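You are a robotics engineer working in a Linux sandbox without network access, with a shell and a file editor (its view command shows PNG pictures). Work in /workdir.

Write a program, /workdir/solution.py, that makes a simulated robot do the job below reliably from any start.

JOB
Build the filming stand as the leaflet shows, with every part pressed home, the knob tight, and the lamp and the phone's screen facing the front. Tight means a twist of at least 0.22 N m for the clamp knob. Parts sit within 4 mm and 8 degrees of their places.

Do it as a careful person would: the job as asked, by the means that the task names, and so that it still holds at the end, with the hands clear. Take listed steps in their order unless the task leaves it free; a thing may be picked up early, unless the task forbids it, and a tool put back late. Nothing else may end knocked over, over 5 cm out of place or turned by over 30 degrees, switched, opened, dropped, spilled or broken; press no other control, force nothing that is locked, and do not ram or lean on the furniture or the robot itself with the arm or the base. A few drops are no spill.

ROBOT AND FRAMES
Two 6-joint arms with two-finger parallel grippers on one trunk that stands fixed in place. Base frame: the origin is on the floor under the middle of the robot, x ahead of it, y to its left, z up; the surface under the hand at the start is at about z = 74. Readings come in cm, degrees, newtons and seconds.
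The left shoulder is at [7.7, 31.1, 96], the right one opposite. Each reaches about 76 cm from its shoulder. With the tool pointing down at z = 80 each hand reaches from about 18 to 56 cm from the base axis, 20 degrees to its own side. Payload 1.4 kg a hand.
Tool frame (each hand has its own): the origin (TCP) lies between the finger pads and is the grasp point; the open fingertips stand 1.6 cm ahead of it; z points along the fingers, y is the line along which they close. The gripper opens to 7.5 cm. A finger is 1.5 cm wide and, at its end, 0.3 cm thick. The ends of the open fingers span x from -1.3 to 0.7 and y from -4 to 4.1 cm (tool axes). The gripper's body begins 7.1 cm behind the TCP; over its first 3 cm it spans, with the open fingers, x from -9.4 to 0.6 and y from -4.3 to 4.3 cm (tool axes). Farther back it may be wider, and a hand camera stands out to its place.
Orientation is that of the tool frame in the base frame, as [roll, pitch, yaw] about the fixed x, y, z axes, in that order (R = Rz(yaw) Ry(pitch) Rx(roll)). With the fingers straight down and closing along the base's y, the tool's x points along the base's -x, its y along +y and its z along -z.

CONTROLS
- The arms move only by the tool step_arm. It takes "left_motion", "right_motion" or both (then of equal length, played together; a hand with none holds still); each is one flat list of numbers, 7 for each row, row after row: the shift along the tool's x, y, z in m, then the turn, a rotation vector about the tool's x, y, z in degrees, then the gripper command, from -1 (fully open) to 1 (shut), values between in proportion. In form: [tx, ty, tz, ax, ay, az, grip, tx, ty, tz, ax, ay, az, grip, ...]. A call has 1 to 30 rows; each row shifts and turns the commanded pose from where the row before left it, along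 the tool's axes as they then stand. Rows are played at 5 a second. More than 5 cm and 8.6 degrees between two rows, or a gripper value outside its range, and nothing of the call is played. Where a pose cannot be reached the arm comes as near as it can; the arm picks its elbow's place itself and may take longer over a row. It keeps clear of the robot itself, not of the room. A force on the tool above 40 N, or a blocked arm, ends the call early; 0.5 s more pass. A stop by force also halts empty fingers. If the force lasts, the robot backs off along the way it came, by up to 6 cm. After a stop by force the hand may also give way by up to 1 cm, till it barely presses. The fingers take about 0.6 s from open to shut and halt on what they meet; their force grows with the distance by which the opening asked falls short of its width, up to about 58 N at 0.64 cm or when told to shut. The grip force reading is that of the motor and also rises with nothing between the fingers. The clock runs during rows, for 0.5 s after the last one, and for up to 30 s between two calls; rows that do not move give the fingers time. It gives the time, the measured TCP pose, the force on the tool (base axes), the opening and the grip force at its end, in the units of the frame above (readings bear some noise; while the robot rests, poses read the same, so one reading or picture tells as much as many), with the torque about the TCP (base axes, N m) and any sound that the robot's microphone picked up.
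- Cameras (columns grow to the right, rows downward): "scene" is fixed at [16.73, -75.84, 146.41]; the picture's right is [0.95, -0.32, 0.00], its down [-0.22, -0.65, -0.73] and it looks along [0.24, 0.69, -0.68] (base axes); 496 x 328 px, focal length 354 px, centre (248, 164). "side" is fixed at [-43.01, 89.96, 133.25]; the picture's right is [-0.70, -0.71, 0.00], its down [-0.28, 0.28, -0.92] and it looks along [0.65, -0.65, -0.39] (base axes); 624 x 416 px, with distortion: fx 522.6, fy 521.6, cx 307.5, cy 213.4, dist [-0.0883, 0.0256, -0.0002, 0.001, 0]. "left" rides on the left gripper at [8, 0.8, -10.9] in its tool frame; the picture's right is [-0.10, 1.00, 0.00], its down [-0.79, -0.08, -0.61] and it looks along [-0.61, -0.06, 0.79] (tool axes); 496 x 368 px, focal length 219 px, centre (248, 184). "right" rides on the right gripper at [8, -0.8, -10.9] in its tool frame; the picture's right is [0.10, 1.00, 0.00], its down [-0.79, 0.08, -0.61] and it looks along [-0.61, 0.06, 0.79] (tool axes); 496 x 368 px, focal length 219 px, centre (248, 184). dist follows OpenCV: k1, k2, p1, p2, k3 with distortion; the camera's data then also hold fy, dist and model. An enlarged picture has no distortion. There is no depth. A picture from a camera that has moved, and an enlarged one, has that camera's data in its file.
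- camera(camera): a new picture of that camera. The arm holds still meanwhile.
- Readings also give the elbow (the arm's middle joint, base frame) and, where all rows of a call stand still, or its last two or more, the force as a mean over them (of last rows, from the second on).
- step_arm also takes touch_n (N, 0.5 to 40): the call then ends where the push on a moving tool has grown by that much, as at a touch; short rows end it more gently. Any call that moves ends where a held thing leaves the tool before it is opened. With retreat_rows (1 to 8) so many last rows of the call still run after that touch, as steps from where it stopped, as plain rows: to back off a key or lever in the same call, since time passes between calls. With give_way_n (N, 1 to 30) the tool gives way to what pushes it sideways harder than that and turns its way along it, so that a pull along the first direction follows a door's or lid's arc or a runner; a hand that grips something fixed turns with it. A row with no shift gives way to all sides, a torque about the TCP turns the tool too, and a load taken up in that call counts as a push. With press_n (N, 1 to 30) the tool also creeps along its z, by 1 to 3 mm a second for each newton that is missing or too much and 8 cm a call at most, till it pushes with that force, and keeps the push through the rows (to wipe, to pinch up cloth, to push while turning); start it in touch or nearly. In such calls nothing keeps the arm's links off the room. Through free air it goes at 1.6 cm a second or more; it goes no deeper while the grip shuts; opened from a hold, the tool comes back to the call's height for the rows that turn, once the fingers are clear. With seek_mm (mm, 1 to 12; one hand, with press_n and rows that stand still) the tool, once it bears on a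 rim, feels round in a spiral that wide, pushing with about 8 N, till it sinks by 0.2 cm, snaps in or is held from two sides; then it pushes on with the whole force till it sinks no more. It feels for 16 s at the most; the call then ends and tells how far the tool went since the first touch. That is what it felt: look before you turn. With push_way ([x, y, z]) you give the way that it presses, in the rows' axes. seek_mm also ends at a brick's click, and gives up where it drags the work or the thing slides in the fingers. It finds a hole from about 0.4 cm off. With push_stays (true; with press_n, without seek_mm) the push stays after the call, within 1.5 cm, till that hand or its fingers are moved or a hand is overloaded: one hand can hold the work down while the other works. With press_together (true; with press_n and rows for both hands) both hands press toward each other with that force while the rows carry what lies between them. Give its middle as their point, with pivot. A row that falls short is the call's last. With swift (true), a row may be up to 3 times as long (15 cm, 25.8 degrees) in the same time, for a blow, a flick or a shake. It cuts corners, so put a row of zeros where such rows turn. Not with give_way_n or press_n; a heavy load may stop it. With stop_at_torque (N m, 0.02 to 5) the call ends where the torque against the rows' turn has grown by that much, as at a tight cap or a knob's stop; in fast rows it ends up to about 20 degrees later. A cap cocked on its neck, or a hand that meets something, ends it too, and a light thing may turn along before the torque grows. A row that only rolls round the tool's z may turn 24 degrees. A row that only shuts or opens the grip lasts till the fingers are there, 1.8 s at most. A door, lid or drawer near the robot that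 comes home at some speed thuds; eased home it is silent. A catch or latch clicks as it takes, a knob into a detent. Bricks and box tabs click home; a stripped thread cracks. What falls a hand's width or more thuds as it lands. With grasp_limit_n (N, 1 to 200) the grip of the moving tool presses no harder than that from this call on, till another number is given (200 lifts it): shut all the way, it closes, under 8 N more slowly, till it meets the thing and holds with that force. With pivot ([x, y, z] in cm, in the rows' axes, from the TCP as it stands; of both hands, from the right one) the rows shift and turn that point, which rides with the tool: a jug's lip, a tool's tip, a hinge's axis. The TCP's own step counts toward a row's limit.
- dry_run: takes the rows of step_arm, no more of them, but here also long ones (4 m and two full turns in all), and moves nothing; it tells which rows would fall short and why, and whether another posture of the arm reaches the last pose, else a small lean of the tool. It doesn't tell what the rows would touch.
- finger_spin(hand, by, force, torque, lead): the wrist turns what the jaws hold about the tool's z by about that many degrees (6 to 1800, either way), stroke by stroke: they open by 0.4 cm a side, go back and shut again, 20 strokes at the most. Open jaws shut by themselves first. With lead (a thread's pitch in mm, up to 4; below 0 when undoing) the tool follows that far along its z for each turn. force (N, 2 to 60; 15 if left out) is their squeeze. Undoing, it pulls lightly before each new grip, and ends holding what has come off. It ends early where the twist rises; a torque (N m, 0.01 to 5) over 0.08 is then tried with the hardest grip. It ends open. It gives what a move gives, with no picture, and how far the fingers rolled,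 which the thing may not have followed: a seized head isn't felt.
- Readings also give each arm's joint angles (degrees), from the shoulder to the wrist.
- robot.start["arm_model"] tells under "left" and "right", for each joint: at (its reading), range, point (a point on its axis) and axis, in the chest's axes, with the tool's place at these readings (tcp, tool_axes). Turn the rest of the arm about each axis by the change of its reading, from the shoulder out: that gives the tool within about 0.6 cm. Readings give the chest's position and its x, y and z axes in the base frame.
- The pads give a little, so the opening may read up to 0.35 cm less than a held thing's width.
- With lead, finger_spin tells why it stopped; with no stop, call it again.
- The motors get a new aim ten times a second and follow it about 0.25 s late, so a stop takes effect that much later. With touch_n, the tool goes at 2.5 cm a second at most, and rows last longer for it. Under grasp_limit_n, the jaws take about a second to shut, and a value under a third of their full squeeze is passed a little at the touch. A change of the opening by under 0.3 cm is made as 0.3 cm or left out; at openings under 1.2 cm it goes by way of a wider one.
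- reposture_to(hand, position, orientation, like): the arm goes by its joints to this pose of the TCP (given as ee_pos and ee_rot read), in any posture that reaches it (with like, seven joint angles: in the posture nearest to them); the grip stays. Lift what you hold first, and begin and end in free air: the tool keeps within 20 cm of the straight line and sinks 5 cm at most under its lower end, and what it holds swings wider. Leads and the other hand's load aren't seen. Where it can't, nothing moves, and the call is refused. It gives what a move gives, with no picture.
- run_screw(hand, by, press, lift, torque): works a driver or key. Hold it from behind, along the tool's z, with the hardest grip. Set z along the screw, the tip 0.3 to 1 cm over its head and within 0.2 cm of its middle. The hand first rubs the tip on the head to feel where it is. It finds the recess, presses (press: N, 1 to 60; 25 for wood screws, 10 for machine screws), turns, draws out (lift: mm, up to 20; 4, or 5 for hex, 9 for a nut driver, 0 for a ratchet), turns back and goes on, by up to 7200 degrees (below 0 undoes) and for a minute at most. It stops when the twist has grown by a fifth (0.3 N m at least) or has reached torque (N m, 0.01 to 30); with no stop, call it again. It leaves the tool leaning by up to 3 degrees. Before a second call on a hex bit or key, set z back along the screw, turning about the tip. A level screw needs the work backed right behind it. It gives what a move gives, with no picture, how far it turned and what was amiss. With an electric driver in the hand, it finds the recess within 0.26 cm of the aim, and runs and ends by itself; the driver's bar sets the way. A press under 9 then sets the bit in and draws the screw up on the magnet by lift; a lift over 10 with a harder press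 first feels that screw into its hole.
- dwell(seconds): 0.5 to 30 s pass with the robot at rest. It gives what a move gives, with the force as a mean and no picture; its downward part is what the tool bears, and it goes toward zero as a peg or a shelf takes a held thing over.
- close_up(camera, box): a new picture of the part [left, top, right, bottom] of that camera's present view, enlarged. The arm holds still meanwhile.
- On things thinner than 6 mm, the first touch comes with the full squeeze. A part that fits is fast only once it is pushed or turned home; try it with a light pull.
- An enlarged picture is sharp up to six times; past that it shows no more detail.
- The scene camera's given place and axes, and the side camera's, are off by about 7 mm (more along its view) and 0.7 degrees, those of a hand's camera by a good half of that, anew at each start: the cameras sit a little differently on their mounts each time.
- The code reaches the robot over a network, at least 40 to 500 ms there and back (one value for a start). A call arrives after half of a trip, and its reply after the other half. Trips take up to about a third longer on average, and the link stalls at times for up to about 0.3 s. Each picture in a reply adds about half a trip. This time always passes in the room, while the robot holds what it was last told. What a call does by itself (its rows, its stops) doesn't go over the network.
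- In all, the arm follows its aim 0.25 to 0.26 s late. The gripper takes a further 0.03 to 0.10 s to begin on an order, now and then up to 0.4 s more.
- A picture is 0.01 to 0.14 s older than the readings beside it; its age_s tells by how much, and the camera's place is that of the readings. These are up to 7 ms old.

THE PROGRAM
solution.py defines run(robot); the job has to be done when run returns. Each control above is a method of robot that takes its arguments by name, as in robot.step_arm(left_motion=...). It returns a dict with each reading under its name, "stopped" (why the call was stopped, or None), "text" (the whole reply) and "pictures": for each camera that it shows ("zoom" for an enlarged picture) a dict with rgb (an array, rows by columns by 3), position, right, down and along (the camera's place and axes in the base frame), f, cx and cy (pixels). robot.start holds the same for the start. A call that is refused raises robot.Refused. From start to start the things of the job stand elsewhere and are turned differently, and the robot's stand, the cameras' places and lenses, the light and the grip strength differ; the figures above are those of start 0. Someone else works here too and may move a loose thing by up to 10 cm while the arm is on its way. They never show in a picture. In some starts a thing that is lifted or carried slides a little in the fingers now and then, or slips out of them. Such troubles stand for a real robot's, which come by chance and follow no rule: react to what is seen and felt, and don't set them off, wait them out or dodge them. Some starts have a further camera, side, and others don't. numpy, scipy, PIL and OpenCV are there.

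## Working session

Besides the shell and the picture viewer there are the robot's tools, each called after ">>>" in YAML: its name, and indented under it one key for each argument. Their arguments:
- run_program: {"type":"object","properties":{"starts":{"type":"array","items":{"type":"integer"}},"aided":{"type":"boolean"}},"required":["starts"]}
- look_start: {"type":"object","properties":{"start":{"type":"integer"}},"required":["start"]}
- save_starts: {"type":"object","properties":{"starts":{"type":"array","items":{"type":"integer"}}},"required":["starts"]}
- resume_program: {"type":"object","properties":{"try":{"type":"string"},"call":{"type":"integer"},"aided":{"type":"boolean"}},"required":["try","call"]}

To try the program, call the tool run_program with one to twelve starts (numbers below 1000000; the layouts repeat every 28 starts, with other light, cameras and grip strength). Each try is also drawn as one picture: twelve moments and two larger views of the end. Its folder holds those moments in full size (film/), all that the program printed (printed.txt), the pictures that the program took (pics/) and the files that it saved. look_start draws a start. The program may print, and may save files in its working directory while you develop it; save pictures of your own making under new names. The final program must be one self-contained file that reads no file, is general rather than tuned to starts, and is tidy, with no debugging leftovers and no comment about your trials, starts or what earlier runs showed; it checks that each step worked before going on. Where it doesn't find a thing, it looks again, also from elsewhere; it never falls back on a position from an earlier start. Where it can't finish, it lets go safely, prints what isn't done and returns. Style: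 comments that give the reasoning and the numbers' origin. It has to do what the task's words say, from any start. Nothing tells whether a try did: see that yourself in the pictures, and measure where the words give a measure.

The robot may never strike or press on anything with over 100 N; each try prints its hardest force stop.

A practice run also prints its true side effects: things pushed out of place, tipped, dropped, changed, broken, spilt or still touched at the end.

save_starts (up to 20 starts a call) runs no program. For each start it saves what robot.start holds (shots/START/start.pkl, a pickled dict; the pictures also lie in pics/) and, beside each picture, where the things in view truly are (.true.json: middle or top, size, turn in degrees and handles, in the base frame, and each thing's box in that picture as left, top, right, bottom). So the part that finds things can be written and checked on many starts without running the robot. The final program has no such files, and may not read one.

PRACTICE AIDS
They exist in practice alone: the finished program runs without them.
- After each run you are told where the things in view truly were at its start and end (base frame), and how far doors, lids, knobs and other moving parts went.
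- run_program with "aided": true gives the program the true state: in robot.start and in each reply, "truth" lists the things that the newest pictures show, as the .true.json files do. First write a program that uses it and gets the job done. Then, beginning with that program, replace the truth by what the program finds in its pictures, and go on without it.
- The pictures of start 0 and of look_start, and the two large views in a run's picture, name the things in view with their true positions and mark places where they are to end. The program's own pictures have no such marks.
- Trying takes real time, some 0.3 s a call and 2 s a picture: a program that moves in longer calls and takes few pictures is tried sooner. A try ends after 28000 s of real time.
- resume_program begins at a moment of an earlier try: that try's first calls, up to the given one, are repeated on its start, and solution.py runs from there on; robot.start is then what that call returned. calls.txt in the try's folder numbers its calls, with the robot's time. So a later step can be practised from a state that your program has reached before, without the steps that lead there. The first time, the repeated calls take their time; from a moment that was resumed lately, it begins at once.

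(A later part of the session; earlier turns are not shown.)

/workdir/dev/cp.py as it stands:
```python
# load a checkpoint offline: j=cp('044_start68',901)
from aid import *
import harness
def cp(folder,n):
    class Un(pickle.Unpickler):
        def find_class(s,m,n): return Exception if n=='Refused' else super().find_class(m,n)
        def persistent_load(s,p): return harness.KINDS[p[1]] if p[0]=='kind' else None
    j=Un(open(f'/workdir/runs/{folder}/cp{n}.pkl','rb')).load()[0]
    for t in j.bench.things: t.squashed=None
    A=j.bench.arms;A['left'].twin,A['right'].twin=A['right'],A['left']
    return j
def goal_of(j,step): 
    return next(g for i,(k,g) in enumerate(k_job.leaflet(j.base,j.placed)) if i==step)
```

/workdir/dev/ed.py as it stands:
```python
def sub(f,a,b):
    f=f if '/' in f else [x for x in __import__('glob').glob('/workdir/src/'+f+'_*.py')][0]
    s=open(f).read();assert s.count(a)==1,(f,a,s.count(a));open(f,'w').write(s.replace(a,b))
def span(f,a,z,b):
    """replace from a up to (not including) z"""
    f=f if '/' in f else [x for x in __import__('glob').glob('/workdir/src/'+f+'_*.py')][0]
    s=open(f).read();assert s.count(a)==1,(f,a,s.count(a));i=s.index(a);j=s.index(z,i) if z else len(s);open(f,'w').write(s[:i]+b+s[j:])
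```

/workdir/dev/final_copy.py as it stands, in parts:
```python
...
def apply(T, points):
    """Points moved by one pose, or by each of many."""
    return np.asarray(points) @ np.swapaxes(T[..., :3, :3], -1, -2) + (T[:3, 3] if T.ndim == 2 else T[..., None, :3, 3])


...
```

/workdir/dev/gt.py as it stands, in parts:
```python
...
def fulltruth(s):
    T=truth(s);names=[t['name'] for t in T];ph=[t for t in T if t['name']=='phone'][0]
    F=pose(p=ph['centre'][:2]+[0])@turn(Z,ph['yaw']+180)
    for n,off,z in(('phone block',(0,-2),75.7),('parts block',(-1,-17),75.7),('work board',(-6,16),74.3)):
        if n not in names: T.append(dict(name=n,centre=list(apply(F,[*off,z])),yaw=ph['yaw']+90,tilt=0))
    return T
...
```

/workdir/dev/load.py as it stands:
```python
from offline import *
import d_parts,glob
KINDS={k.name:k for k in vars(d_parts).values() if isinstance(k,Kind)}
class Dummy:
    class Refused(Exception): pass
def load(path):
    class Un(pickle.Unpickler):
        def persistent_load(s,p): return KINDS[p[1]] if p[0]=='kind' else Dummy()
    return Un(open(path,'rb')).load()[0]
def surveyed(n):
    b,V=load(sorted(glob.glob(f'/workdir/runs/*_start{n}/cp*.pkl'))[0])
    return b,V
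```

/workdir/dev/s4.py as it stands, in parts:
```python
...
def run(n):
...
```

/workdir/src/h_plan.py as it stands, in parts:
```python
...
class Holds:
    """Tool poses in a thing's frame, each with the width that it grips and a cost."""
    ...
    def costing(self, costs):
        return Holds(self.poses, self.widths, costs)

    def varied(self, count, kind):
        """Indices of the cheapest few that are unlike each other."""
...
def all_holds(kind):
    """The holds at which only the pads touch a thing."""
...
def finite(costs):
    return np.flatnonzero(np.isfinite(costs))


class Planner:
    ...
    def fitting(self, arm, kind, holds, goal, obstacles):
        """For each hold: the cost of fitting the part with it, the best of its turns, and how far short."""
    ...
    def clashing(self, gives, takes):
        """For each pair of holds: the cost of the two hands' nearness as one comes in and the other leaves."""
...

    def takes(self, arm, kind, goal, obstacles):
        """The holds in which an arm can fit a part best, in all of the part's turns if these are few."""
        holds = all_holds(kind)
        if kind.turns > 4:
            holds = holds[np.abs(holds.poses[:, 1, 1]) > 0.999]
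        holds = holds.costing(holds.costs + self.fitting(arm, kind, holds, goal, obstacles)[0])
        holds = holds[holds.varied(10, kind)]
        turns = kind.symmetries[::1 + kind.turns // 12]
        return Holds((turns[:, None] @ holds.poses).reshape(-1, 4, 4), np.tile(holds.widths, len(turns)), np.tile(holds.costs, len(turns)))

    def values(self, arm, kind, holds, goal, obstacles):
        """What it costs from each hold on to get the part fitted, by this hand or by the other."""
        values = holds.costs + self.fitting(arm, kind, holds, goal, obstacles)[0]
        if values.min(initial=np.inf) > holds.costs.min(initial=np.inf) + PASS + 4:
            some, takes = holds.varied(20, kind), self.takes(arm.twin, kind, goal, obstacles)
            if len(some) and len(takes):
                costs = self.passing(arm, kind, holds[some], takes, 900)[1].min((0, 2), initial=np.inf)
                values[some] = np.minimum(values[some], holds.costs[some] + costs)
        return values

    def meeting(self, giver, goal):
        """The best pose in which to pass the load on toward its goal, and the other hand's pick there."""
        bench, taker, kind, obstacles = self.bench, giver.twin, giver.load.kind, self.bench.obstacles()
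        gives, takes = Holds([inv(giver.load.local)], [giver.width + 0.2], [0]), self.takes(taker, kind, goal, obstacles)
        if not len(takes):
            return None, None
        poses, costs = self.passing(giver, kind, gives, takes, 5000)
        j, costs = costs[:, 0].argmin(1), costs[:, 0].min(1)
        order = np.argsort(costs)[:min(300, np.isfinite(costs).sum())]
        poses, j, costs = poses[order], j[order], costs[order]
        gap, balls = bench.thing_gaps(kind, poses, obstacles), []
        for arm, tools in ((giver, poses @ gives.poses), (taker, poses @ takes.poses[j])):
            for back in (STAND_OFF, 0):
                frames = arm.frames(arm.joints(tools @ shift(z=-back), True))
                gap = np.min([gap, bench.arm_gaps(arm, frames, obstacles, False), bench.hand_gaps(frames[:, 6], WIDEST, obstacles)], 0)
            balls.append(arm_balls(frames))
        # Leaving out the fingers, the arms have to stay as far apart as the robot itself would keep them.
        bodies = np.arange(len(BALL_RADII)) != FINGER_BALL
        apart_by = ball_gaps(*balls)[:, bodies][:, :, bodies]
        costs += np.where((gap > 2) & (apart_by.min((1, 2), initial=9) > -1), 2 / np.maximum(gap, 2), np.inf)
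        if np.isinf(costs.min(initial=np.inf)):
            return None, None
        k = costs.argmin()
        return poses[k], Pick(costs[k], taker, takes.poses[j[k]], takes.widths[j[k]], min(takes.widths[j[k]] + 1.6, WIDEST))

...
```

```bash
cd /workdir; cat > /tmp/e4.py <<'E'
from ed import *
span('h','    def takes(self','    def values(','''    def takes(self, arm, kind, goal, obstacles, gives=()):
        """The holds in which an arm can fit a part best, in all of the part's turns if these are few.

        gives: the other hand's hold, if it is known; they have to leave room for it.
        """
        holds, turns = all_holds(kind), kind.symmetries[::1 + kind.turns // 12]
        if kind.turns > 4:
            holds = holds[np.abs(holds.poses[:, 1, 1]) > 0.999]
        holds = holds.costing(holds.costs + self.fitting(arm, kind, holds, goal, obstacles)[0])
        holds = holds[finite(holds.costs)]
        if len(gives) and len(holds):
            holds = holds[finite(np.min([self.clashing(gives, Holds(S @ holds.poses, holds.widths, holds.costs))[0] for S in turns], 0))]
        holds = holds[holds.varied(10, kind)]
        return Holds((turns[:, None] @ holds.poses).reshape(-1, 4, 4), np.tile(holds.widths, len(turns)), np.tile(holds.costs, len(turns)))

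''')
sub('h','''        gives, takes = Holds([inv(giver.load.local)], [giver.width + 0.2], [0]), self.takes(taker, kind, goal, obstacles)
''','''        gives = Holds([inv(giver.load.local)], [giver.width + 0.2], [0])
        takes = self.takes(taker, kind, goal, obstacles, gives)
''')
E
./py /tmp/e4.py; cat > /tmp/t.py <<'E'
from cp import *
from k_job import *
j=cp('057_start208',881);b=j.bench;P=j.planner;g=goal_of(j,12);a=b.arms['right'];ph=a.load
t=time.time();T,p=P.meeting(a,g);print(time.time()-t, p and (p.cost,T.round(2),apply(p.grasp,PAD*Z)))
E
./py /tmp/t.py; TRACE=1 ALL=1 PIC=1 ./py dev/s4.py 209; ./py -c "
from offline import *
for t in fulltruth(209%28): print(t['name'],np.round(t['centre'],1),t['yaw'],t['tilt'],end='; ')"
```

```text
0.36249828338623047 None
spar59 spho59 sbas47 smed26 ssho46 lmed25 lmed26 lbas32 lbas25 lsho26 lpho37 lbas29 lpho36 lbas26 rpar28
209 30s off [-0.5 -0.1] [14/15 d0.7] phone b 0.58c ; base 0.55c ; parts b 0.45c ; short a 0.45c ; medium  0.30c ; long ar 0.22c 1.0cm tilt 12/0 BAD; leaflet 0.36c ; cradle 0.58c ; clamp k 0.55c ; sleeve 0.42c ; column 0.39c ; shutter 0.41c ; microph 0.37c ; windscr 0.36c ; sleeve 0.36c ; sleeve 0.35c ; lamp 0.31c ; doubt 9
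stand base [40.8 -1.8 76.3] -89.0 0; spacer sleeve [59.4 16.9 75.2] 91.0 13; short stand arm [52.7 10.9 75.6] -93.0 0; spacer sleeve [58.9 11.5 75.3] 22.0 13; long stand arm [36.8 39.  75.6] -83.0 0; spacer sleeve [28.9 36.6 75.5] -149.0 0; medium stand arm [47.9 28.6 75.6] -32.0 0; phone [ 46.9 -17.7  78.6] -179.0 0; shutter remote [ 26.7 -35.5  75.4] 128.0 0; square column [53.8 -8.4 75.9] 52.0 93; clamp knob [ 33.6 -18.4  75.6] -76.0 0; microphone [52.3 -2.5 75.7] -176.0 95; foam windscreen [ 35.8 -45.4  75.7] -131.0 104; video lamp [ 51.  -44.   75.6] -86.0 92; phone cradle [27.8 -5.6 75.5] -59.0 90; phone block [ 46.9 -19.7  75.7] -89.0 0; parts block [ 46.2 -34.7  75.7] -89.0 0; work board [40.6 -1.8 74.3] -89.0 0; 
```

View /workdir/v/a.png

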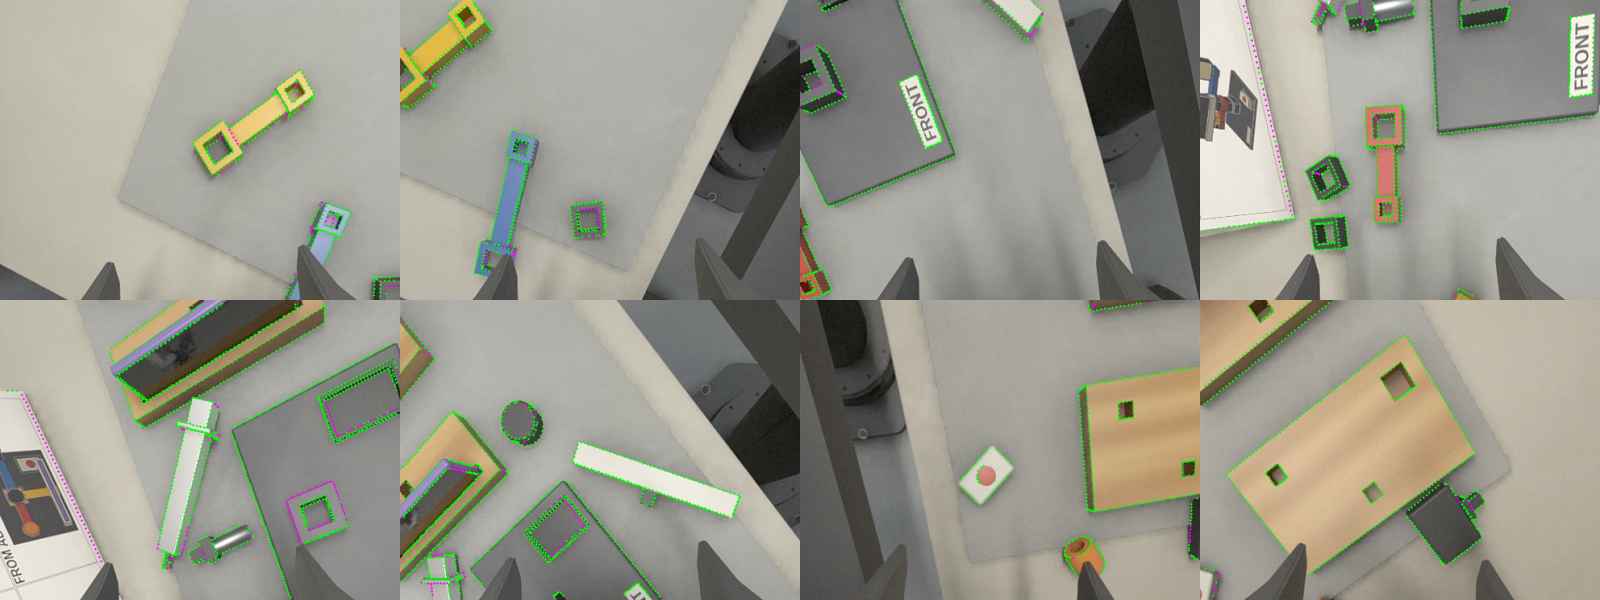

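```bash
cd /workdir; sed -n '1,/STEP base/p' runs/057_start209/log.txt | grep "adopt\|collected" | sed 's/  */ /g; s/\[ /[/g; s/ \]/]/g; s/\([[ -]\)0\./\1./g; s/adopt //; s/ views//' | tr '\n' ';' | cut -c1-2500; echo; cat > /tmp/t.py <<'E'
import s4,sys,os,numpy as np,b_vision
os.environ['TRACE']='1'
for seed in sys.argv[2:]:
    b_vision.RANDOM.bit_generator.state=np.random.default_rng(int(seed)).bit_generator.state
    s4.run(int(sys.argv[1]))
E
./py /tmp/t.py 209 2 3 4 5 6; cat /tmp/kin1
```

```text
 work board .00 [41.2 -1.3 74.3] tilt 0 1; phone block .56 clear [46.6 -19.9 75.7] tilt 0 14; base .52 clear [40.4 -2. 76.3] tilt 0 14; short arm .43 clear [52.4 10.7 75.6] tilt 0 14; medium arm .33 clear [47.8 28.5 75.6] tilt 2 14; long arm .26 clear [36.7 39. 75.5] tilt 1 14; [31 t=46 cpu=23] collected; missing ['parts block']; leaflet .35 clear [72.4 -5.3 87.9] tilt 30 14; parts block .14 clear [44.8 -34.9 75.7] tilt 0 14; cradle .58 clear [26.8 -5.5 75.5] tilt 89 14; clamp knob .56 clear [32.5 -18.3 75.7] tilt 1 14; sleeve .45 clear [58.1 11.4 75.4] tilt 13 14; column .39 clear [52.8 -8.5 75.9] tilt 93 14; microphone .37 clear [51.4 -2.5 75.7] tilt 95 14; sleeve .35 clear [58.6 16.8 75.3] tilt 11 14; sleeve .37 clear [28.3 36.8 75.5] tilt 0 14; phone .29 clear [46. -17.5 78.8] tilt 3 14; lamp .25 [29.7 55.1 77.3] tilt 90 14; windscreen .13 clear [34.4 -45.7 75.6] tilt 105 14; [31 t=46 cpu=41] collected; missing ['shutter remote']; parts block .25 clear [44.6 -34.8 75.7] tilt 0 31; long arm .33 clear [36.6 39.2 75.6] tilt 1 31; sleeve .30 clear [28.7 36.9 75.6] tilt 0 31; sleeve .27 clear [58.8 16.6 75.4] tilt 13 31; microphone .22 clear [51.4 -2.7 75.6] tilt 97 31; medium arm .21 clear [47.6 28.5 75.6] tilt 2 31; phone .19 clear [45.8 -17.8 78.8] tilt 1 31; lamp .17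 clear [46. 56.6 75.1] tilt 92 31; [75 t=189 cpu=62] collected; missing ['shutter remote', 'windscreen']; parts block .23 clear [44.2 -34.9 75.8] tilt 0 47; long arm .34 clear [36.7 39.1 75.6] tilt 2 47; sleeve .33 clear [58.8 16.5 75.4] tilt 12 47; sleeve .25 clear [28.7 36.9 75.6] tilt 1 47; medium arm .24 clear [47.6 28.4 75.7] tilt 2 47; microphone .20 clear [51.2 -2.8 75.7] tilt 95 47; phone .19 clear [45.6 -17.9 78.8] tilt 1 47; [116 t=324 cpu=89] collected; missing ['shutter remote', 'windscreen', 'lamp']; parts block .15 clear [44.1 -35.1 75.8] tilt 0 62; long arm .43 clear [36.7 39.1 75.7] tilt 1 62; sleeve .40 clear [58.7 16.4 75.3] tilt 12 62; sleeve .36 clear [28.8 36.9 75.6] tilt 1 62; medium arm .29 clear [47.6 28.4 75.7] tilt 2 62; microphone .25 clear [51.1 -2.8 75.7] tilt 95 62; phone .22 clear [45.5 -17.9 78.9] tilt 1 62; [148 t=421 cpu=124] collected; missing ['shutter remote', 'windscreen', 'lamp'];

spar59 spho59 sbas47 slon30 smed26 ssho46 lmed23 lmed28 lbas32 lbas25 lsho26 lpho36 lbas24 lpho36 lbas26
209 31s off [-0.9  0.1] [14/15 d2.6] sleeve 0.36c 0.6cm tilt 2/13 BAD; lamp 0.16 25.9cm tilt 59/92 BAD; NO windscreen NO shutter remote doubt 9
spar59 spho59 sbas41 slon21 smed26 ssho46 lmed23 lmed28 lbas32 lbas25 lsho26 lpho36 lbas29 lpho36 lbas25 rpar28
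209 29s off [-0.6 -0.1] [16/16 d0.7] long ar 0.24c 0.6cm tilt 17/0 BAD; doubt 9
spar59 spho59 sbas41 slon28 smed25 ssho46 lmed27 llon21 lmed28 lbas32 lbas25 lsho26 lpho36 lbas24 lpho36 lbas26 rpar28
209 30s off [-0.5 -0.1] [14/17 d0.7] doubt 9
spar59 spho59 sbas47 slon21 smed25 ssho46 lmed24 lmed28 lbas32 lbas25 lsho26 lpho36 lbas29 lpho36 lbas26 rpar28
209 31s off [-0.6 -0. ] [17/16 d0.7] doubt 8
spar59 spho59 sbas41 slon21 smed26 ssho46 lmed23 lmed28 lbas32 lbas25 lsho26 lpho36 lbas25 lpho36 lbas26 rpar28
209 31s off [-0.6 -0.1] [16/16 d0.7] long ar 0.25c 0.6cm tilt 15/0 BAD; doubt 8
7 L put L |shut R put R |colu R L |slee L |shor L put L |slee L |long L |slee L |medi R |clam L stroke41 |crad R* L |lamp R L |micr R put R L |phon R <<'V' object has no attribute 'eye'.>> Traceback (most recent call last):
  File "/workdir/src/k_job.py", line 541, in attempt
    return step(tries in (2, 4, 6))
  File "/workdir/dev/kin.py", line 43, in fp
    def fp(j,k,g,a,f=Job.fit_part): OUT.append('|'+k.name[:4]);return f(j,k,g,a)
                                                                      ~^^^^^^^^^
  File "/workdir/src/k_job.py", line 490, in fit_part
    arm = self.bring(thing, goal, afresh)
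  File "/workdir/src/k_job.py", line 450, in bring
    self.slot_in(plan)
    ~~~~~~~~~~~~^^^^^^
  File "/workdir/src/k_job.py", line 339, in slot_in
    self.enter(leaning)
    ~~~~~~~~~~^^^^^^^^^
  File "/workdir/src/k_job.py", line 302, in enter
    if self.look_at_stand(arm, jump=NUDGE) < 0.25:
       ~~~~~~~~~~~~~~~~~~^^^^^^^^^^^^^^^^^
  File "/workdir/src/k_job.py", line 60, in look_at_stand
    if arm.load.kind is PHONE and view.name in SIDES and not self.bench.edge_on(view, arm.load):
                                                             ~~~~~~~~~~~~~~~~~~^^^^^^^^^^^^^^^^
  File "/workdir/src/g_bench.py", line 128, in edge_on
    return thing.kind is PHONE and abs(unit(thing.middle - view.eye.T[:3, 3]) @ thing.T[:3, 1]) < 0.25
                                                           ^^^^^^^^
AttributeError: 'V' object has no attribute 'eye'
 |phon <<'V' object has no attribute 'eye'.>> Traceback (most recent call last):
  File "/workdir/src/k_job.py", line 541, in attempt
    return step(tries in (2, 4, 6))
  File "/workdir/dev/kin.py", line 43, in fp
    def fp(j,k,g,a,f=Job.fit_part): OUT.append('|'+k.name[:4]);return f(j,k,g,a)
                                                                      ~^^^^^^^^^
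  File "/workdir/src/k_job.py", line 490, in fit_part
    arm = self.bring(thing, goal, afresh)
  File "/workdir/src/k_job.py", line 450, in bring
    self.slot_in(plan)
    ~~~~~~~~~~~~^^^^^^
  File "/workdir/src/k_job.py", line 339, in slot_in
    self.enter(leaning)
    ~~~~~~~~~~^^^^^^^^^
  File "/workdir/src/k_job.py", line 302, in enter
    if self.look_at_stand(arm, jump=NUDGE) < 0.25:
       ~~~~~~~~~~~~~~~~~~^^^^^^^^^^^^^^^^^
  File "/workdir/src/k_job.py", line 60, in look_at_stand
    if arm.load.kind is PHONE and view.name in SIDES and not self.bench.edge_on(view, arm.load):
                                                             ~~~~~~~~~~~~~~~~~~^^^^^^^^^^^^^^^^
  File "/workdir/src/g_bench.py", line 128, in edge_on
    return thing.kind is PHONE and abs(unit(thing.middle - view.eye.T[:3, 3]) @ thing.T[:3, 1]) < 0.25
                                                           ^^^^^^^^
AttributeError: 'V' object has no attribute 'eye'
 |phon <<'V' object has no attribute 'eye'.>> Traceback (most recent call last):
  File "/workdir/src/k_job.py", line 541, in attempt
    return step(tries in (2, 4, 6))
  File "/workdir/dev/kin.py", line 43, in fp
    def fp(j,k,g,a,f=Job.fit_part): OUT.append('|'+k.name[:4]);return f(j,k,g,a)
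                                                                      ~^^^^^^^^^
  File "/workdir/src/k_job.py", line 490, in fit_part
    arm = self.bring(thing, goal, afresh)
  File "/workdir/src/k_job.py", line 450, in bring
    self.slot_in(plan)
    ~~~~~~~~~~~~^^^^^^
  File "/workdir/src/k_job.py", line 339, in slot_in
    self.enter(leaning)
    ~~~~~~~~~~^^^^^^^^^
  File "/workdir/src/k_job.py", line 302, in enter
    if self.look_at_stand(arm, jump=NUDGE) < 0.25:
       ~~~~~~~~~~~~~~~~~~^^^^^^^^^^^^^^^^^
  File "/workdir/src/k_job.py", line 60, in look_at_stand
    if arm.load.kind is PHONE and view.name in SIDES and not self.bench.edge_on(view, arm.load):
                                                             ~~~~~~~~~~~~~~~~~~^^^^^^^^^^^^^^^^
  File "/workdir/src/g_bench.py", line 128, in edge_on
    return thing.kind is PHONE and abs(unit(thing.middle - view.eye.T[:3, 3]) @ thing.T[:3, 1]) < 0.25
                                                           ^^^^^^^^
AttributeError: 'V' object has no attribute 'eye'
 |phon <<'V' object has no attribute 'eye'.>> Traceback (most recent call last):
  File "/workdir/src/k_job.py", line 541, in attempt
    return step(tries in (2, 4, 6))
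  File "/workdir/dev/kin.py", line 43, in fp
    def fp(j,k,g,a,f=Job.fit_part): OUT.append('|'+k.name[:4]);return f(j,k,g,a)
                                                                      ~^^^^^^^^^
  File "/workdir/src/k_job.py", line 490, in fit_part
    arm = self.bring(thing, goal, afresh)
  File "/workdir/src/k_job.py", line 450, in bring
    self.slot_in(plan)
    ~~~~~~~~~~~~^^^^^^
  File "/workdir/src/k_job.py", line 339, in slot_in
    self.enter(leaning)
    ~~~~~~~~~~^^^^^^^^^
  File "/workdir/src/k_job.py", line 302, in enter
    if self.look_at_stand(arm, jump=NUDGE) < 0.25:
       ~~~~~~~~~~~~~~~~~~^^^^^^^^^^^^^^^^^
  File "/workdir/src/k_job.py", line 60, in look_at_stand
    if arm.load.kind is PHONE and view.name in SIDES and not self.bench.edge_on(view, arm.load):
                                                             ~~~~~~~~~~~~~~~~~~^^^^^^^^^^^^^^^^
  File "/workdir/src/g_bench.py", line 128, in edge_on
    return thing.kind is PHONE and abs(unit(thing.middle - view.eye.T[:3, 3]) @ thing.T[:3, 1]) < 0.25
                                                           ^^^^^^^^
AttributeError: 'V' object has no attribute 'eye'
 |phon <<'V' object has no attribute 'eye'.>> Traceback (most recent call last):
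  File "/workdir/src/k_job.py", line 541, in attempt
    return step(tries in (2, 4, 6))
  File "/workdir/dev/kin.py", line 43, in fp
    def fp(j,k,g,a,f=Job.fit_part): OUT.append('|'+k.name[:4]);return f(j,k,g,a)
                                                                      ~^^^^^^^^^
  File "/workdir/src/k_job.py", line 490, in fit_part
    arm = self.bring(thing, goal, afresh)
  File "/workdir/src/k_job.py", line 450, in bring
    self.slot_in(plan)
    ~~~~~~~~~~~~^^^^^^
  File "/workdir/src/k_job.py", line 339, in slot_in
    self.enter(leaning)
    ~~~~~~~~~~^^^^^^^^^
  File "/workdir/src/k_job.py", line 302, in enter
    if self.look_at_stand(arm, jump=NUDGE) < 0.25:
       ~~~~~~~~~~~~~~~~~~^^^^^^^^^^^^^^^^^
  File "/workdir/src/k_job.py", line 60, in look_at_stand
    if arm.load.kind is PHONE and view.name in SIDES and not self.bench.edge_on(view, arm.load):
                                                             ~~~~~~~~~~~~~~~~~~^^^^^^^^^^^^^^^^
  File "/workdir/src/g_bench.py", line 128, in edge_on
    return thing.kind is PHONE and abs(unit(thing.middle - view.eye.T[:3, 3]) @ thing.T[:3, 1]) < 0.25
                                                           ^^^^^^^^
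AttributeError: 'V' object has no attribute 'eye'
 |phon <<'V' object has no attribute 'eye'.>> Traceback (most recent call last):
  File "/workdir/src/k_job.py", line 541, in attempt
    return step(tries in (2, 4, 6))
  File "/workdir/dev/kin.py", line 43, in fp
    def fp(j,k,g,a,f=Job.fit_part): OUT.append('|'+k.name[:4]);return f(j,k,g,a)
                                                                      ~^^^^^^^^^
  File "/workdir/src/k_job.py", line 490, in fit_part
    arm = self.bring(thing, goal, afresh)
  File "/workdir/src/k_job.py", line 450, in bring
    self.slot_in(plan)
    ~~~~~~~~~~~~^^^^^^
  File "/workdir/src/k_job.py", line 339, in slot_in
    self.enter(leaning)
    ~~~~~~~~~~^^^^^^^^^
  File "/workdir/src/k_job.py", line 302, in enter
    if self.look_at_stand(arm, jump=NUDGE) < 0.25:
       ~~~~~~~~~~~~~~~~~~^^^^^^^^^^^^^^^^^
  File "/workdir/src/k_job.py", line 60, in look_at_stand
    if arm.load.kind is PHONE and view.name in SIDES and not self.bench.edge_on(view, arm.load):
                                                             ~~~~~~~~~~~~~~~~~~^^^^^^^^^^^^^^^^
  File "/workdir/src/g_bench.py", line 128, in edge_on
    return thing.kind is PHONE and abs(unit(thing.middle - view.eye.T[:3, 3]) @ thing.T[:3, 1]) < 0.25
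                                                           ^^^^^^^^
AttributeError: 'V' object has no attribute 'eye'
 |phon <<'V' object has no attribute 'eye'.>> Traceback (most recent call last):
  File "/workdir/src/k_job.py", line 541, in attempt
    return step(tries in (2, 4, 6))
  File "/workdir/dev/kin.py", line 43, in fp
    def fp(j,k,g,a,f=Job.fit_part): OUT.append('|'+k.name[:4]);return f(j,k,g,a)
                                                                      ~^^^^^^^^^
  File "/workdir/src/k_job.py", line 490, in fit_part
    arm = self.bring(thing, goal, afresh)
  File "/workdir/src/k_job.py", line 450, in bring
    self.slot_in(plan)
    ~~~~~~~~~~~~^^^^^^
  File "/workdir/src/k_job.py", line 339, in slot_in
    self.enter(leaning)
    ~~~~~~~~~~^^^^^^^^^
  File "/workdir/src/k_job.py", line 302, in enter
    if self.look_at_stand(arm, jump=NUDGE) < 0.25:
       ~~~~~~~~~~~~~~~~~~^^^^^^^^^^^^^^^^^
  File "/workdir/src/k_job.py", line 60, in look_at_stand
    if arm.load.kind is PHONE and view.name in SIDES and not self.bench.edge_on(view, arm.load):
                                                             ~~~~~~~~~~~~~~~~~~^^^^^^^^^^^^^^^^
  File "/workdir/src/g_bench.py", line 128, in edge_on
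    return thing.kind is PHONE and abs(unit(thing.middle - view.eye.T[:3, 3]) @ thing.T[:3, 1]) < 0.25
                                                           ^^^^^^^^
AttributeError: 'V' object has no attribute 'eye'
 |phon <<'V' object has no attribute 'eye'.>> Traceback (most recent call last):
  File "/workdir/src/k_job.py", line 541, in attempt
    return step(tries in (2, 4, 6))
  File "/workdir/dev/kin.py", line 43, in fp
    def fp(j,k,g,a,f=Job.fit_part): OUT.append('|'+k.name[:4]);return f(j,k,g,a)
                                                                      ~^^^^^^^^^
  File "/workdir/src/k_job.py", line 490, in fit_part
    arm = self.bring(thing, goal, afresh)
  File "/workdir/src/k_job.py", line 450, in bring
    self.slot_in(plan)
    ~~~~~~~~~~~~^^^^^^
  File "/workdir/src/k_job.py", line 339, in slot_in
    self.enter(leaning)
    ~~~~~~~~~~^^^^^^^^^
  File "/workdir/src/k_job.py", line 302, in enter
    if self.look_at_stand(arm, jump=NUDGE) < 0.25:
       ~~~~~~~~~~~~~~~~~~^^^^^^^^^^^^^^^^^
  File "/workdir/src/k_job.py", line 60, in look_at_stand
    if arm.load.kind is PHONE and view.name in SIDES and not self.bench.edge_on(view, arm.load):
                                                             ~~~~~~~~~~~~~~~~~~^^^^^^^^^^^^^^^^
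  File "/workdir/src/g_bench.py", line 128, in edge_on
    return thing.kind is PHONE and abs(unit(thing.middle - view.eye.T[:3, 3]) @ thing.T[:3, 1]) < 0.25
                                                           ^^^^^^^^
AttributeError: 'V' object has no attribute 'eye'
 |phon <<'V' object has no attribute 'eye'.>> Traceback (most recent call last):
  File "/workdir/src/k_job.py", line 541, in attempt
    return step(tries in (2, 4, 6))
  File "/workdir/dev/kin.py", line 43, in fp
    def fp(j,k,g,a,f=Job.fit_part): OUT.append('|'+k.name[:4]);return f(j,k,g,a)
                                                                      ~^^^^^^^^^
  File "/workdir/src/k_job.py", line 490, in fit_part
    arm = self.bring(thing, goal, afresh)
  File "/workdir/src/k_job.py", line 450, in bring
    self.slot_in(plan)
    ~~~~~~~~~~~~^^^^^^
  File "/workdir/src/k_job.py", line 339, in slot_in
    self.enter(leaning)
    ~~~~~~~~~~^^^^^^^^^
  File "/workdir/src/k_job.py", line 302, in enter
    if self.look_at_stand(arm, jump=NUDGE) < 0.25:
       ~~~~~~~~~~~~~~~~~~^^^^^^^^^^^^^^^^^
  File "/workdir/src/k_job.py", line 60, in look_at_stand
    if arm.load.kind is PHONE and view.name in SIDES and not self.bench.edge_on(view, arm.load):
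< truncated lines 224-1049 >
... has no attribute 'eye'.>> Traceback (most recent call last):
  File "/workdir/src/k_job.py", line 541, in attempt
    return step(tries in (2, 4, 6))
  File "/workdir/dev/kin.py", line 43, in fp
    def fp(j,k,g,a,f=Job.fit_part): OUT.append('|'+k.name[:4]);return f(j,k,g,a)
                                                                      ~^^^^^^^^^
  File "/workdir/src/k_job.py", line 490, in fit_part
    arm = self.bring(thing, goal, afresh)
  File "/workdir/src/k_job.py", line 450, in bring
    self.slot_in(plan)
    ~~~~~~~~~~~~^^^^^^
  File "/workdir/src/k_job.py", line 339, in slot_in
    self.enter(leaning)
    ~~~~~~~~~~^^^^^^^^^
  File "/workdir/src/k_job.py", line 302, in enter
    if self.look_at_stand(arm, jump=NUDGE) < 0.25:
       ~~~~~~~~~~~~~~~~~~^^^^^^^^^^^^^^^^^
  File "/workdir/src/k_job.py", line 60, in look_at_stand
    if arm.load.kind is PHONE and view.name in SIDES and not self.bench.edge_on(view, arm.load):
                                                             ~~~~~~~~~~~~~~~~~~^^^^^^^^^^^^^^^^
  File "/workdir/src/g_bench.py", line 128, in edge_on
    return thing.kind is PHONE and abs(unit(thing.middle - view.eye.T[:3, 3]) @ thing.T[:3, 1]) < 0.25
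                                                           ^^^^^^^^
AttributeError: 'V' object has no attribute 'eye'
 |phon <<'V' object has no attribute 'eye'.>> Traceback (most recent call last):
  File "/workdir/src/k_job.py", line 541, in attempt
    return step(tries in (2, 4, 6))
  File "/workdir/dev/kin.py", line 43, in fp
    def fp(j,k,g,a,f=Job.fit_part): OUT.append('|'+k.name[:4]);return f(j,k,g,a)
                                                                      ~^^^^^^^^^
  File "/workdir/src/k_job.py", line 490, in fit_part
    arm = self.bring(thing, goal, afresh)
  File "/workdir/src/k_job.py", line 450, in bring
    self.slot_in(plan)
    ~~~~~~~~~~~~^^^^^^
  File "/workdir/src/k_job.py", line 339, in slot_in
    self.enter(leaning)
    ~~~~~~~~~~^^^^^^^^^
  File "/workdir/src/k_job.py", line 302, in enter
    if self.look_at_stand(arm, jump=NUDGE) < 0.25:
       ~~~~~~~~~~~~~~~~~~^^^^^^^^^^^^^^^^^
  File "/workdir/src/k_job.py", line 60, in look_at_stand
    if arm.load.kind is PHONE and view.name in SIDES and not self.bench.edge_on(view, arm.load):
                                                             ~~~~~~~~~~~~~~~~~~^^^^^^^^^^^^^^^^
  File "/workdir/src/g_bench.py", line 128, in edge_on
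    return thing.kind is PHONE and abs(unit(thing.middle - view.eye.T[:3, 3]) @ thing.T[:3, 1]) < 0.25
                                                           ^^^^^^^^
AttributeError: 'V' object has no attribute 'eye'
 GIVEUP nine tries have failed 35s
17 R put L L L |shut R |colu R L |slee L |shor L |slee L |long L put L |slee L |medi L |clam L stroke38 |crad R |lamp R L |micr R* put R L |phon R <<'V' object has no attribute 'eye'.>> Traceback (most recent call last):
  File "/workdir/src/k_job.py", line 541, in attempt
    return step(tries in (2, 4, 6))
  File "/workdir/dev/kin.py", line 43, in fp
    def fp(j,k,g,a,f=Job.fit_part): OUT.append('|'+k.name[:4]);return f(j,k,g,a)
                                                                      ~^^^^^^^^^
  File "/workdir/src/k_job.py", line 490, in fit_part
    arm = self.bring(thing, goal, afresh)
  File "/workdir/src/k_job.py", line 450, in bring
    self.slot_in(plan)
    ~~~~~~~~~~~~^^^^^^
  File "/workdir/src/k_job.py", line 339, in slot_in
    self.enter(leaning)
    ~~~~~~~~~~^^^^^^^^^
  File "/workdir/src/k_job.py", line 302, in enter
    if self.look_at_stand(arm, jump=NUDGE) < 0.25:
       ~~~~~~~~~~~~~~~~~~^^^^^^^^^^^^^^^^^
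  File "/workdir/src/k_job.py", line 60, in look_at_stand
    if arm.load.kind is PHONE and view.name in SIDES and not self.bench.edge_on(view, arm.load):
                                                             ~~~~~~~~~~~~~~~~~~^^^^^^^^^^^^^^^^
  File "/workdir/src/g_bench.py", line 128, in edge_on
    return thing.kind is PHONE and abs(unit(thing.middle - view.eye.T[:3, 3]) @ thing.T[:3, 1]) < 0.25
                                                           ^^^^^^^^
AttributeError: 'V' object has no attribute 'eye'
 |phon <<'V' object has no attribute 'eye'.>> Traceback (most recent call last):
  File "/workdir/src/k_job.py", line 541, in attempt
    return step(tries in (2, 4, 6))
  File "/workdir/dev/kin.py", line 43, in fp
    def fp(j,k,g,a,f=Job.fit_part): OUT.append('|'+k.name[:4]);return f(j,k,g,a)
                                                                      ~^^^^^^^^^
  File "/workdir/src/k_job.py", line 490, in fit_part
    arm = self.bring(thing, goal, afresh)
  File "/workdir/src/k_job.py", line 450, in bring
    self.slot_in(plan)
    ~~~~~~~~~~~~^^^^^^
  File "/workdir/src/k_job.py", line 339, in slot_in
    self.enter(leaning)
    ~~~~~~~~~~^^^^^^^^^
  File "/workdir/src/k_job.py", line 302, in enter
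    if self.look_at_stand(arm, jump=NUDGE) < 0.25:
       ~~~~~~~~~~~~~~~~~~^^^^^^^^^^^^^^^^^
  File "/workdir/src/k_job.py", line 60, in look_at_stand
    if arm.load.kind is PHONE and view.name in SIDES and not self.bench.edge_on(view, arm.load):
                                                             ~~~~~~~~~~~~~~~~~~^^^^^^^^^^^^^^^^
  File "/workdir/src/g_bench.py", line 128, in edge_on
    return thing.kind is PHONE and abs(unit(thing.middle - view.eye.T[:3, 3]) @ thing.T[:3, 1]) < 0.25
                                                           ^^^^^^^^
AttributeError: 'V' object has no attribute 'eye'
 |phon <<'V' object has no attribute 'eye'.>> Traceback (most recent call last):
  File "/workdir/src/k_job.py", line 541, in attempt
    return step(tries in (2, 4, 6))
  File "/workdir/dev/kin.py", line 43, in fp
    def fp(j,k,g,a,f=Job.fit_part): OUT.append('|'+k.name[:4]);return f(j,k,g,a)
                                                                      ~^^^^^^^^^
  File "/workdir/src/k_job.py", line 490, in fit_part
    arm = self.bring(thing, goal, afresh)
  File "/workdir/src/k_job.py", line 450, in bring
    self.slot_in(plan)
    ~~~~~~~~~~~~^^^^^^
  File "/workdir/src/k_job.py", line 339, in slot_in
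    self.enter(leaning)
    ~~~~~~~~~~^^^^^^^^^
  File "/workdir/src/k_job.py", line 302, in enter
    if self.look_at_stand(arm, jump=NUDGE) < 0.25:
       ~~~~~~~~~~~~~~~~~~^^^^^^^^^^^^^^^^^
  File "/workdir/src/k_job.py", line 60, in look_at_stand
    if arm.load.kind is PHONE and view.name in SIDES and not self.bench.edge_on(view, arm.load):
                                                             ~~~~~~~~~~~~~~~~~~^^^^^^^^^^^^^^^^
  File "/workdir/src/g_bench.py", line 128, in edge_on
    return thing.kind is PHONE and abs(unit(thing.middle - view.eye.T[:3, 3]) @ thing.T[:3, 1]) < 0.25
                                                           ^^^^^^^^
AttributeError: 'V' object has no attribute 'eye'
 |phon <<'V' object has no attribute 'eye'.>> Traceback (most recent call last):
  File "/workdir/src/k_job.py", line 541, in attempt
    return step(tries in (2, 4, 6))
  File "/workdir/dev/kin.py", line 43, in fp
    def fp(j,k,g,a,f=Job.fit_part): OUT.append('|'+k.name[:4]);return f(j,k,g,a)
                                                                      ~^^^^^^^^^
  File "/workdir/src/k_job.py", line 490, in fit_part
    arm = self.bring(thing, goal, afresh)
  File "/workdir/src/k_job.py", line 450, in bring
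    self.slot_in(plan)
    ~~~~~~~~~~~~^^^^^^
  File "/workdir/src/k_job.py", line 339, in slot_in
    self.enter(leaning)
    ~~~~~~~~~~^^^^^^^^^
  File "/workdir/src/k_job.py", line 302, in enter
    if self.look_at_stand(arm, jump=NUDGE) < 0.25:
       ~~~~~~~~~~~~~~~~~~^^^^^^^^^^^^^^^^^
  File "/workdir/src/k_job.py", line 60, in look_at_stand
    if arm.load.kind is PHONE and view.name in SIDES and not self.bench.edge_on(view, arm.load):
                                                             ~~~~~~~~~~~~~~~~~~^^^^^^^^^^^^^^^^
  File "/workdir/src/g_bench.py", line 128, in edge_on
    return thing.kind is PHONE and abs(unit(thing.middle - view.eye.T[:3, 3]) @ thing.T[:3, 1]) < 0.25
                                                           ^^^^^^^^
AttributeError: 'V' object has no attribute 'eye'
 |phon <<'V' object has no attribute 'eye'.>> Traceback (most recent call last):
  File "/workdir/src/k_job.py", line 541, in attempt
    return step(tries in (2, 4, 6))
  File "/workdir/dev/kin.py", line 43, in fp
    def fp(j,k,g,a,f=Job.fit_part): OUT.append('|'+k.name[:4]);return f(j,k,g,a)
                                                                      ~^^^^^^^^^
  File "/workdir/src/k_job.py", line 490, in fit_part
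    arm = self.bring(thing, goal, afresh)
  File "/workdir/src/k_job.py", line 450, in bring
    self.slot_in(plan)
    ~~~~~~~~~~~~^^^^^^
  File "/workdir/src/k_job.py", line 339, in slot_in
    self.enter(leaning)
    ~~~~~~~~~~^^^^^^^^^
  File "/workdir/src/k_job.py", line 302, in enter
    if self.look_at_stand(arm, jump=NUDGE) < 0.25:
       ~~~~~~~~~~~~~~~~~~^^^^^^^^^^^^^^^^^
  File "/workdir/src/k_job.py", line 60, in look_at_stand
    if arm.load.kind is PHONE and view.name in SIDES and not self.bench.edge_on(view, arm.load):
                                                             ~~~~~~~~~~~~~~~~~~^^^^^^^^^^^^^^^^
  File "/workdir/src/g_bench.py", line 128, in edge_on
    return thing.kind is PHONE and abs(unit(thing.middle - view.eye.T[:3, 3]) @ thing.T[:3, 1]) < 0.25
                                                           ^^^^^^^^
AttributeError: 'V' object has no attribute 'eye'
 |phon <<'V' object has no attribute 'eye'.>> Traceback (most recent call last):
  File "/workdir/src/k_job.py", line 541, in attempt
    return step(tries in (2, 4, 6))
  File "/workdir/dev/kin.py", line 43, in fp
    def fp(j,k,g,a,f=Job.fit_part): OUT.append('|'+k.name[:4]);return f(j,k,g,a)
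                                                                      ~^^^^^^^^^
  File "/workdir/src/k_job.py", line 490, in fit_part
    arm = self.bring(thing, goal, afresh)
  File "/workdir/src/k_job.py", line 450, in bring
    self.slot_in(plan)
    ~~~~~~~~~~~~^^^^^^
  File "/workdir/src/k_job.py", line 339, in slot_in
    self.enter(leaning)
    ~~~~~~~~~~^^^^^^^^^
  File "/workdir/src/k_job.py", line 302, in enter
    if self.look_at_stand(arm, jump=NUDGE) < 0.25:
       ~~~~~~~~~~~~~~~~~~^^^^^^^^^^^^^^^^^
  File "/workdir/src/k_job.py", line 60, in look_at_stand
    if arm.load.kind is PHONE and view.name in SIDES and not self.bench.edge_on(view, arm.load):
                                                             ~~~~~~~~~~~~~~~~~~^^^^^^^^^^^^^^^^
  File "/workdir/src/g_bench.py", line 128, in edge_on
    return thing.kind is PHONE and abs(unit(thing.middle - view.eye.T[:3, 3]) @ thing.T[:3, 1]) < 0.25
                                                           ^^^^^^^^
AttributeError: 'V' object has no attribute 'eye'
 |phon <<'V' object has no attribute 'eye'.>> Traceback (most recent call last):
  File "/workdir/src/k_job.py", line 541, in attempt
    return step(tries in (2, 4, 6))
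  File "/workdir/dev/kin.py", line 43, in fp
    def fp(j,k,g,a,f=Job.fit_part): OUT.append('|'+k.name[:4]);return f(j,k,g,a)
                                                                      ~^^^^^^^^^
  File "/workdir/src/k_job.py", line 490, in fit_part
    arm = self.bring(thing, goal, afresh)
  File "/workdir/src/k_job.py", line 450, in bring
    self.slot_in(plan)
    ~~~~~~~~~~~~^^^^^^
  File "/workdir/src/k_job.py", line 339, in slot_in
    self.enter(leaning)
    ~~~~~~~~~~^^^^^^^^^
  File "/workdir/src/k_job.py", line 302, in enter
    if self.look_at_stand(arm, jump=NUDGE) < 0.25:
       ~~~~~~~~~~~~~~~~~~^^^^^^^^^^^^^^^^^
  File "/workdir/src/k_job.py", line 60, in look_at_stand
    if arm.load.kind is PHONE and view.name in SIDES and not self.bench.edge_on(view, arm.load):
                                                             ~~~~~~~~~~~~~~~~~~^^^^^^^^^^^^^^^^
  File "/workdir/src/g_bench.py", line 128, in edge_on
    return thing.kind is PHONE and abs(unit(thing.middle - view.eye.T[:3, 3]) @ thing.T[:3, 1]) < 0.25
                                                           ^^^^^^^^
AttributeError: 'V' object has no attribute 'eye'
 |phon <<'V' object has no attribute 'eye'.>> Traceback (most recent call last):
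  File "/workdir/src/k_job.py", line 541, in attempt
    return step(tries in (2, 4, 6))
  File "/workdir/dev/kin.py", line 43, in fp
    def fp(j,k,g,a,f=Job.fit_part): OUT.append('|'+k.name[:4]);return f(j,k,g,a)
                                                                      ~^^^^^^^^^
  File "/workdir/src/k_job.py", line 490, in fit_part
    arm = self.bring(thing, goal, afresh)
  File "/workdir/src/k_job.py", line 450, in bring
    self.slot_in(plan)
    ~~~~~~~~~~~~^^^^^^
  File "/workdir/src/k_job.py", line 339, in slot_in
    self.enter(leaning)
    ~~~~~~~~~~^^^^^^^^^
  File "/workdir/src/k_job.py", line 302, in enter
    if self.look_at_stand(arm, jump=NUDGE) < 0.25:
       ~~~~~~~~~~~~~~~~~~^^^^^^^^^^^^^^^^^
  File "/workdir/src/k_job.py", line 60, in look_at_stand
    if arm.load.kind is PHONE and view.name in SIDES and not self.bench.edge_on(view, arm.load):
                                                             ~~~~~~~~~~~~~~~~~~^^^^^^^^^^^^^^^^
  File "/workdir/src/g_bench.py", line 128, in edge_on
    return thing.kind is PHONE and abs(unit(thing.middle - view.eye.T[:3, 3]) @ thing.T[:3, 1]) < 0.25
                                                           ^^^^^^^^
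AttributeError: 'V' object has no attribute 'eye'
 |phon <<'V' object has no attribute 'eye'.>> Traceback (most recent call last):
  File "/workdir/src/k_job.py", line 541, in attempt
    return step(tries in (2, 4, 6))
  File "/workdir/dev/kin.py", line 43, in fp
    def fp(j,k,g,a,f=Job.fit_part): OUT.append('|'+k.name[:4]);return f(j,k,g,a)
                                                                      ~^^^^^^^^^
  File "/workdir/src/k_job.py", line 490, in fit_part
    arm = self.bring(thing, goal, afresh)
  File "/workdir/src/k_job.py", line 450, in bring
    self.slot_in(plan)
    ~~~~~~~~~~~~^^^^^^
  File "/workdir/src/k_job.py", line 339, in slot_in
    self.enter(leaning)
    ~~~~~~~~~~^^^^^^^^^
  File "/workdir/src/k_job.py", line 302, in enter
    if self.look_at_stand(arm, jump=NUDGE) < 0.25:
       ~~~~~~~~~~~~~~~~~~^^^^^^^^^^^^^^^^^
  File "/workdir/src/k_job.py", line 60, in look_at_stand
    if arm.load.kind is PHONE and view.name in SIDES and not self.bench.edge_on(view, arm.load):
                                                             ~~~~~~~~~~~~~~~~~~^^^^^^^^^^^^^^^^
  File "/workdir/src/g_bench.py", line 128, in edge_on
    return thing.kind is PHONE and abs(unit(thing.middle - view.eye.T[:3, 3]) @ thing.T[:3, 1]) < 0.25
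                                                           ^^^^^^^^
AttributeError: 'V' object has no attribute 'eye'
 GIVEUP nine tries have failed 25s
```

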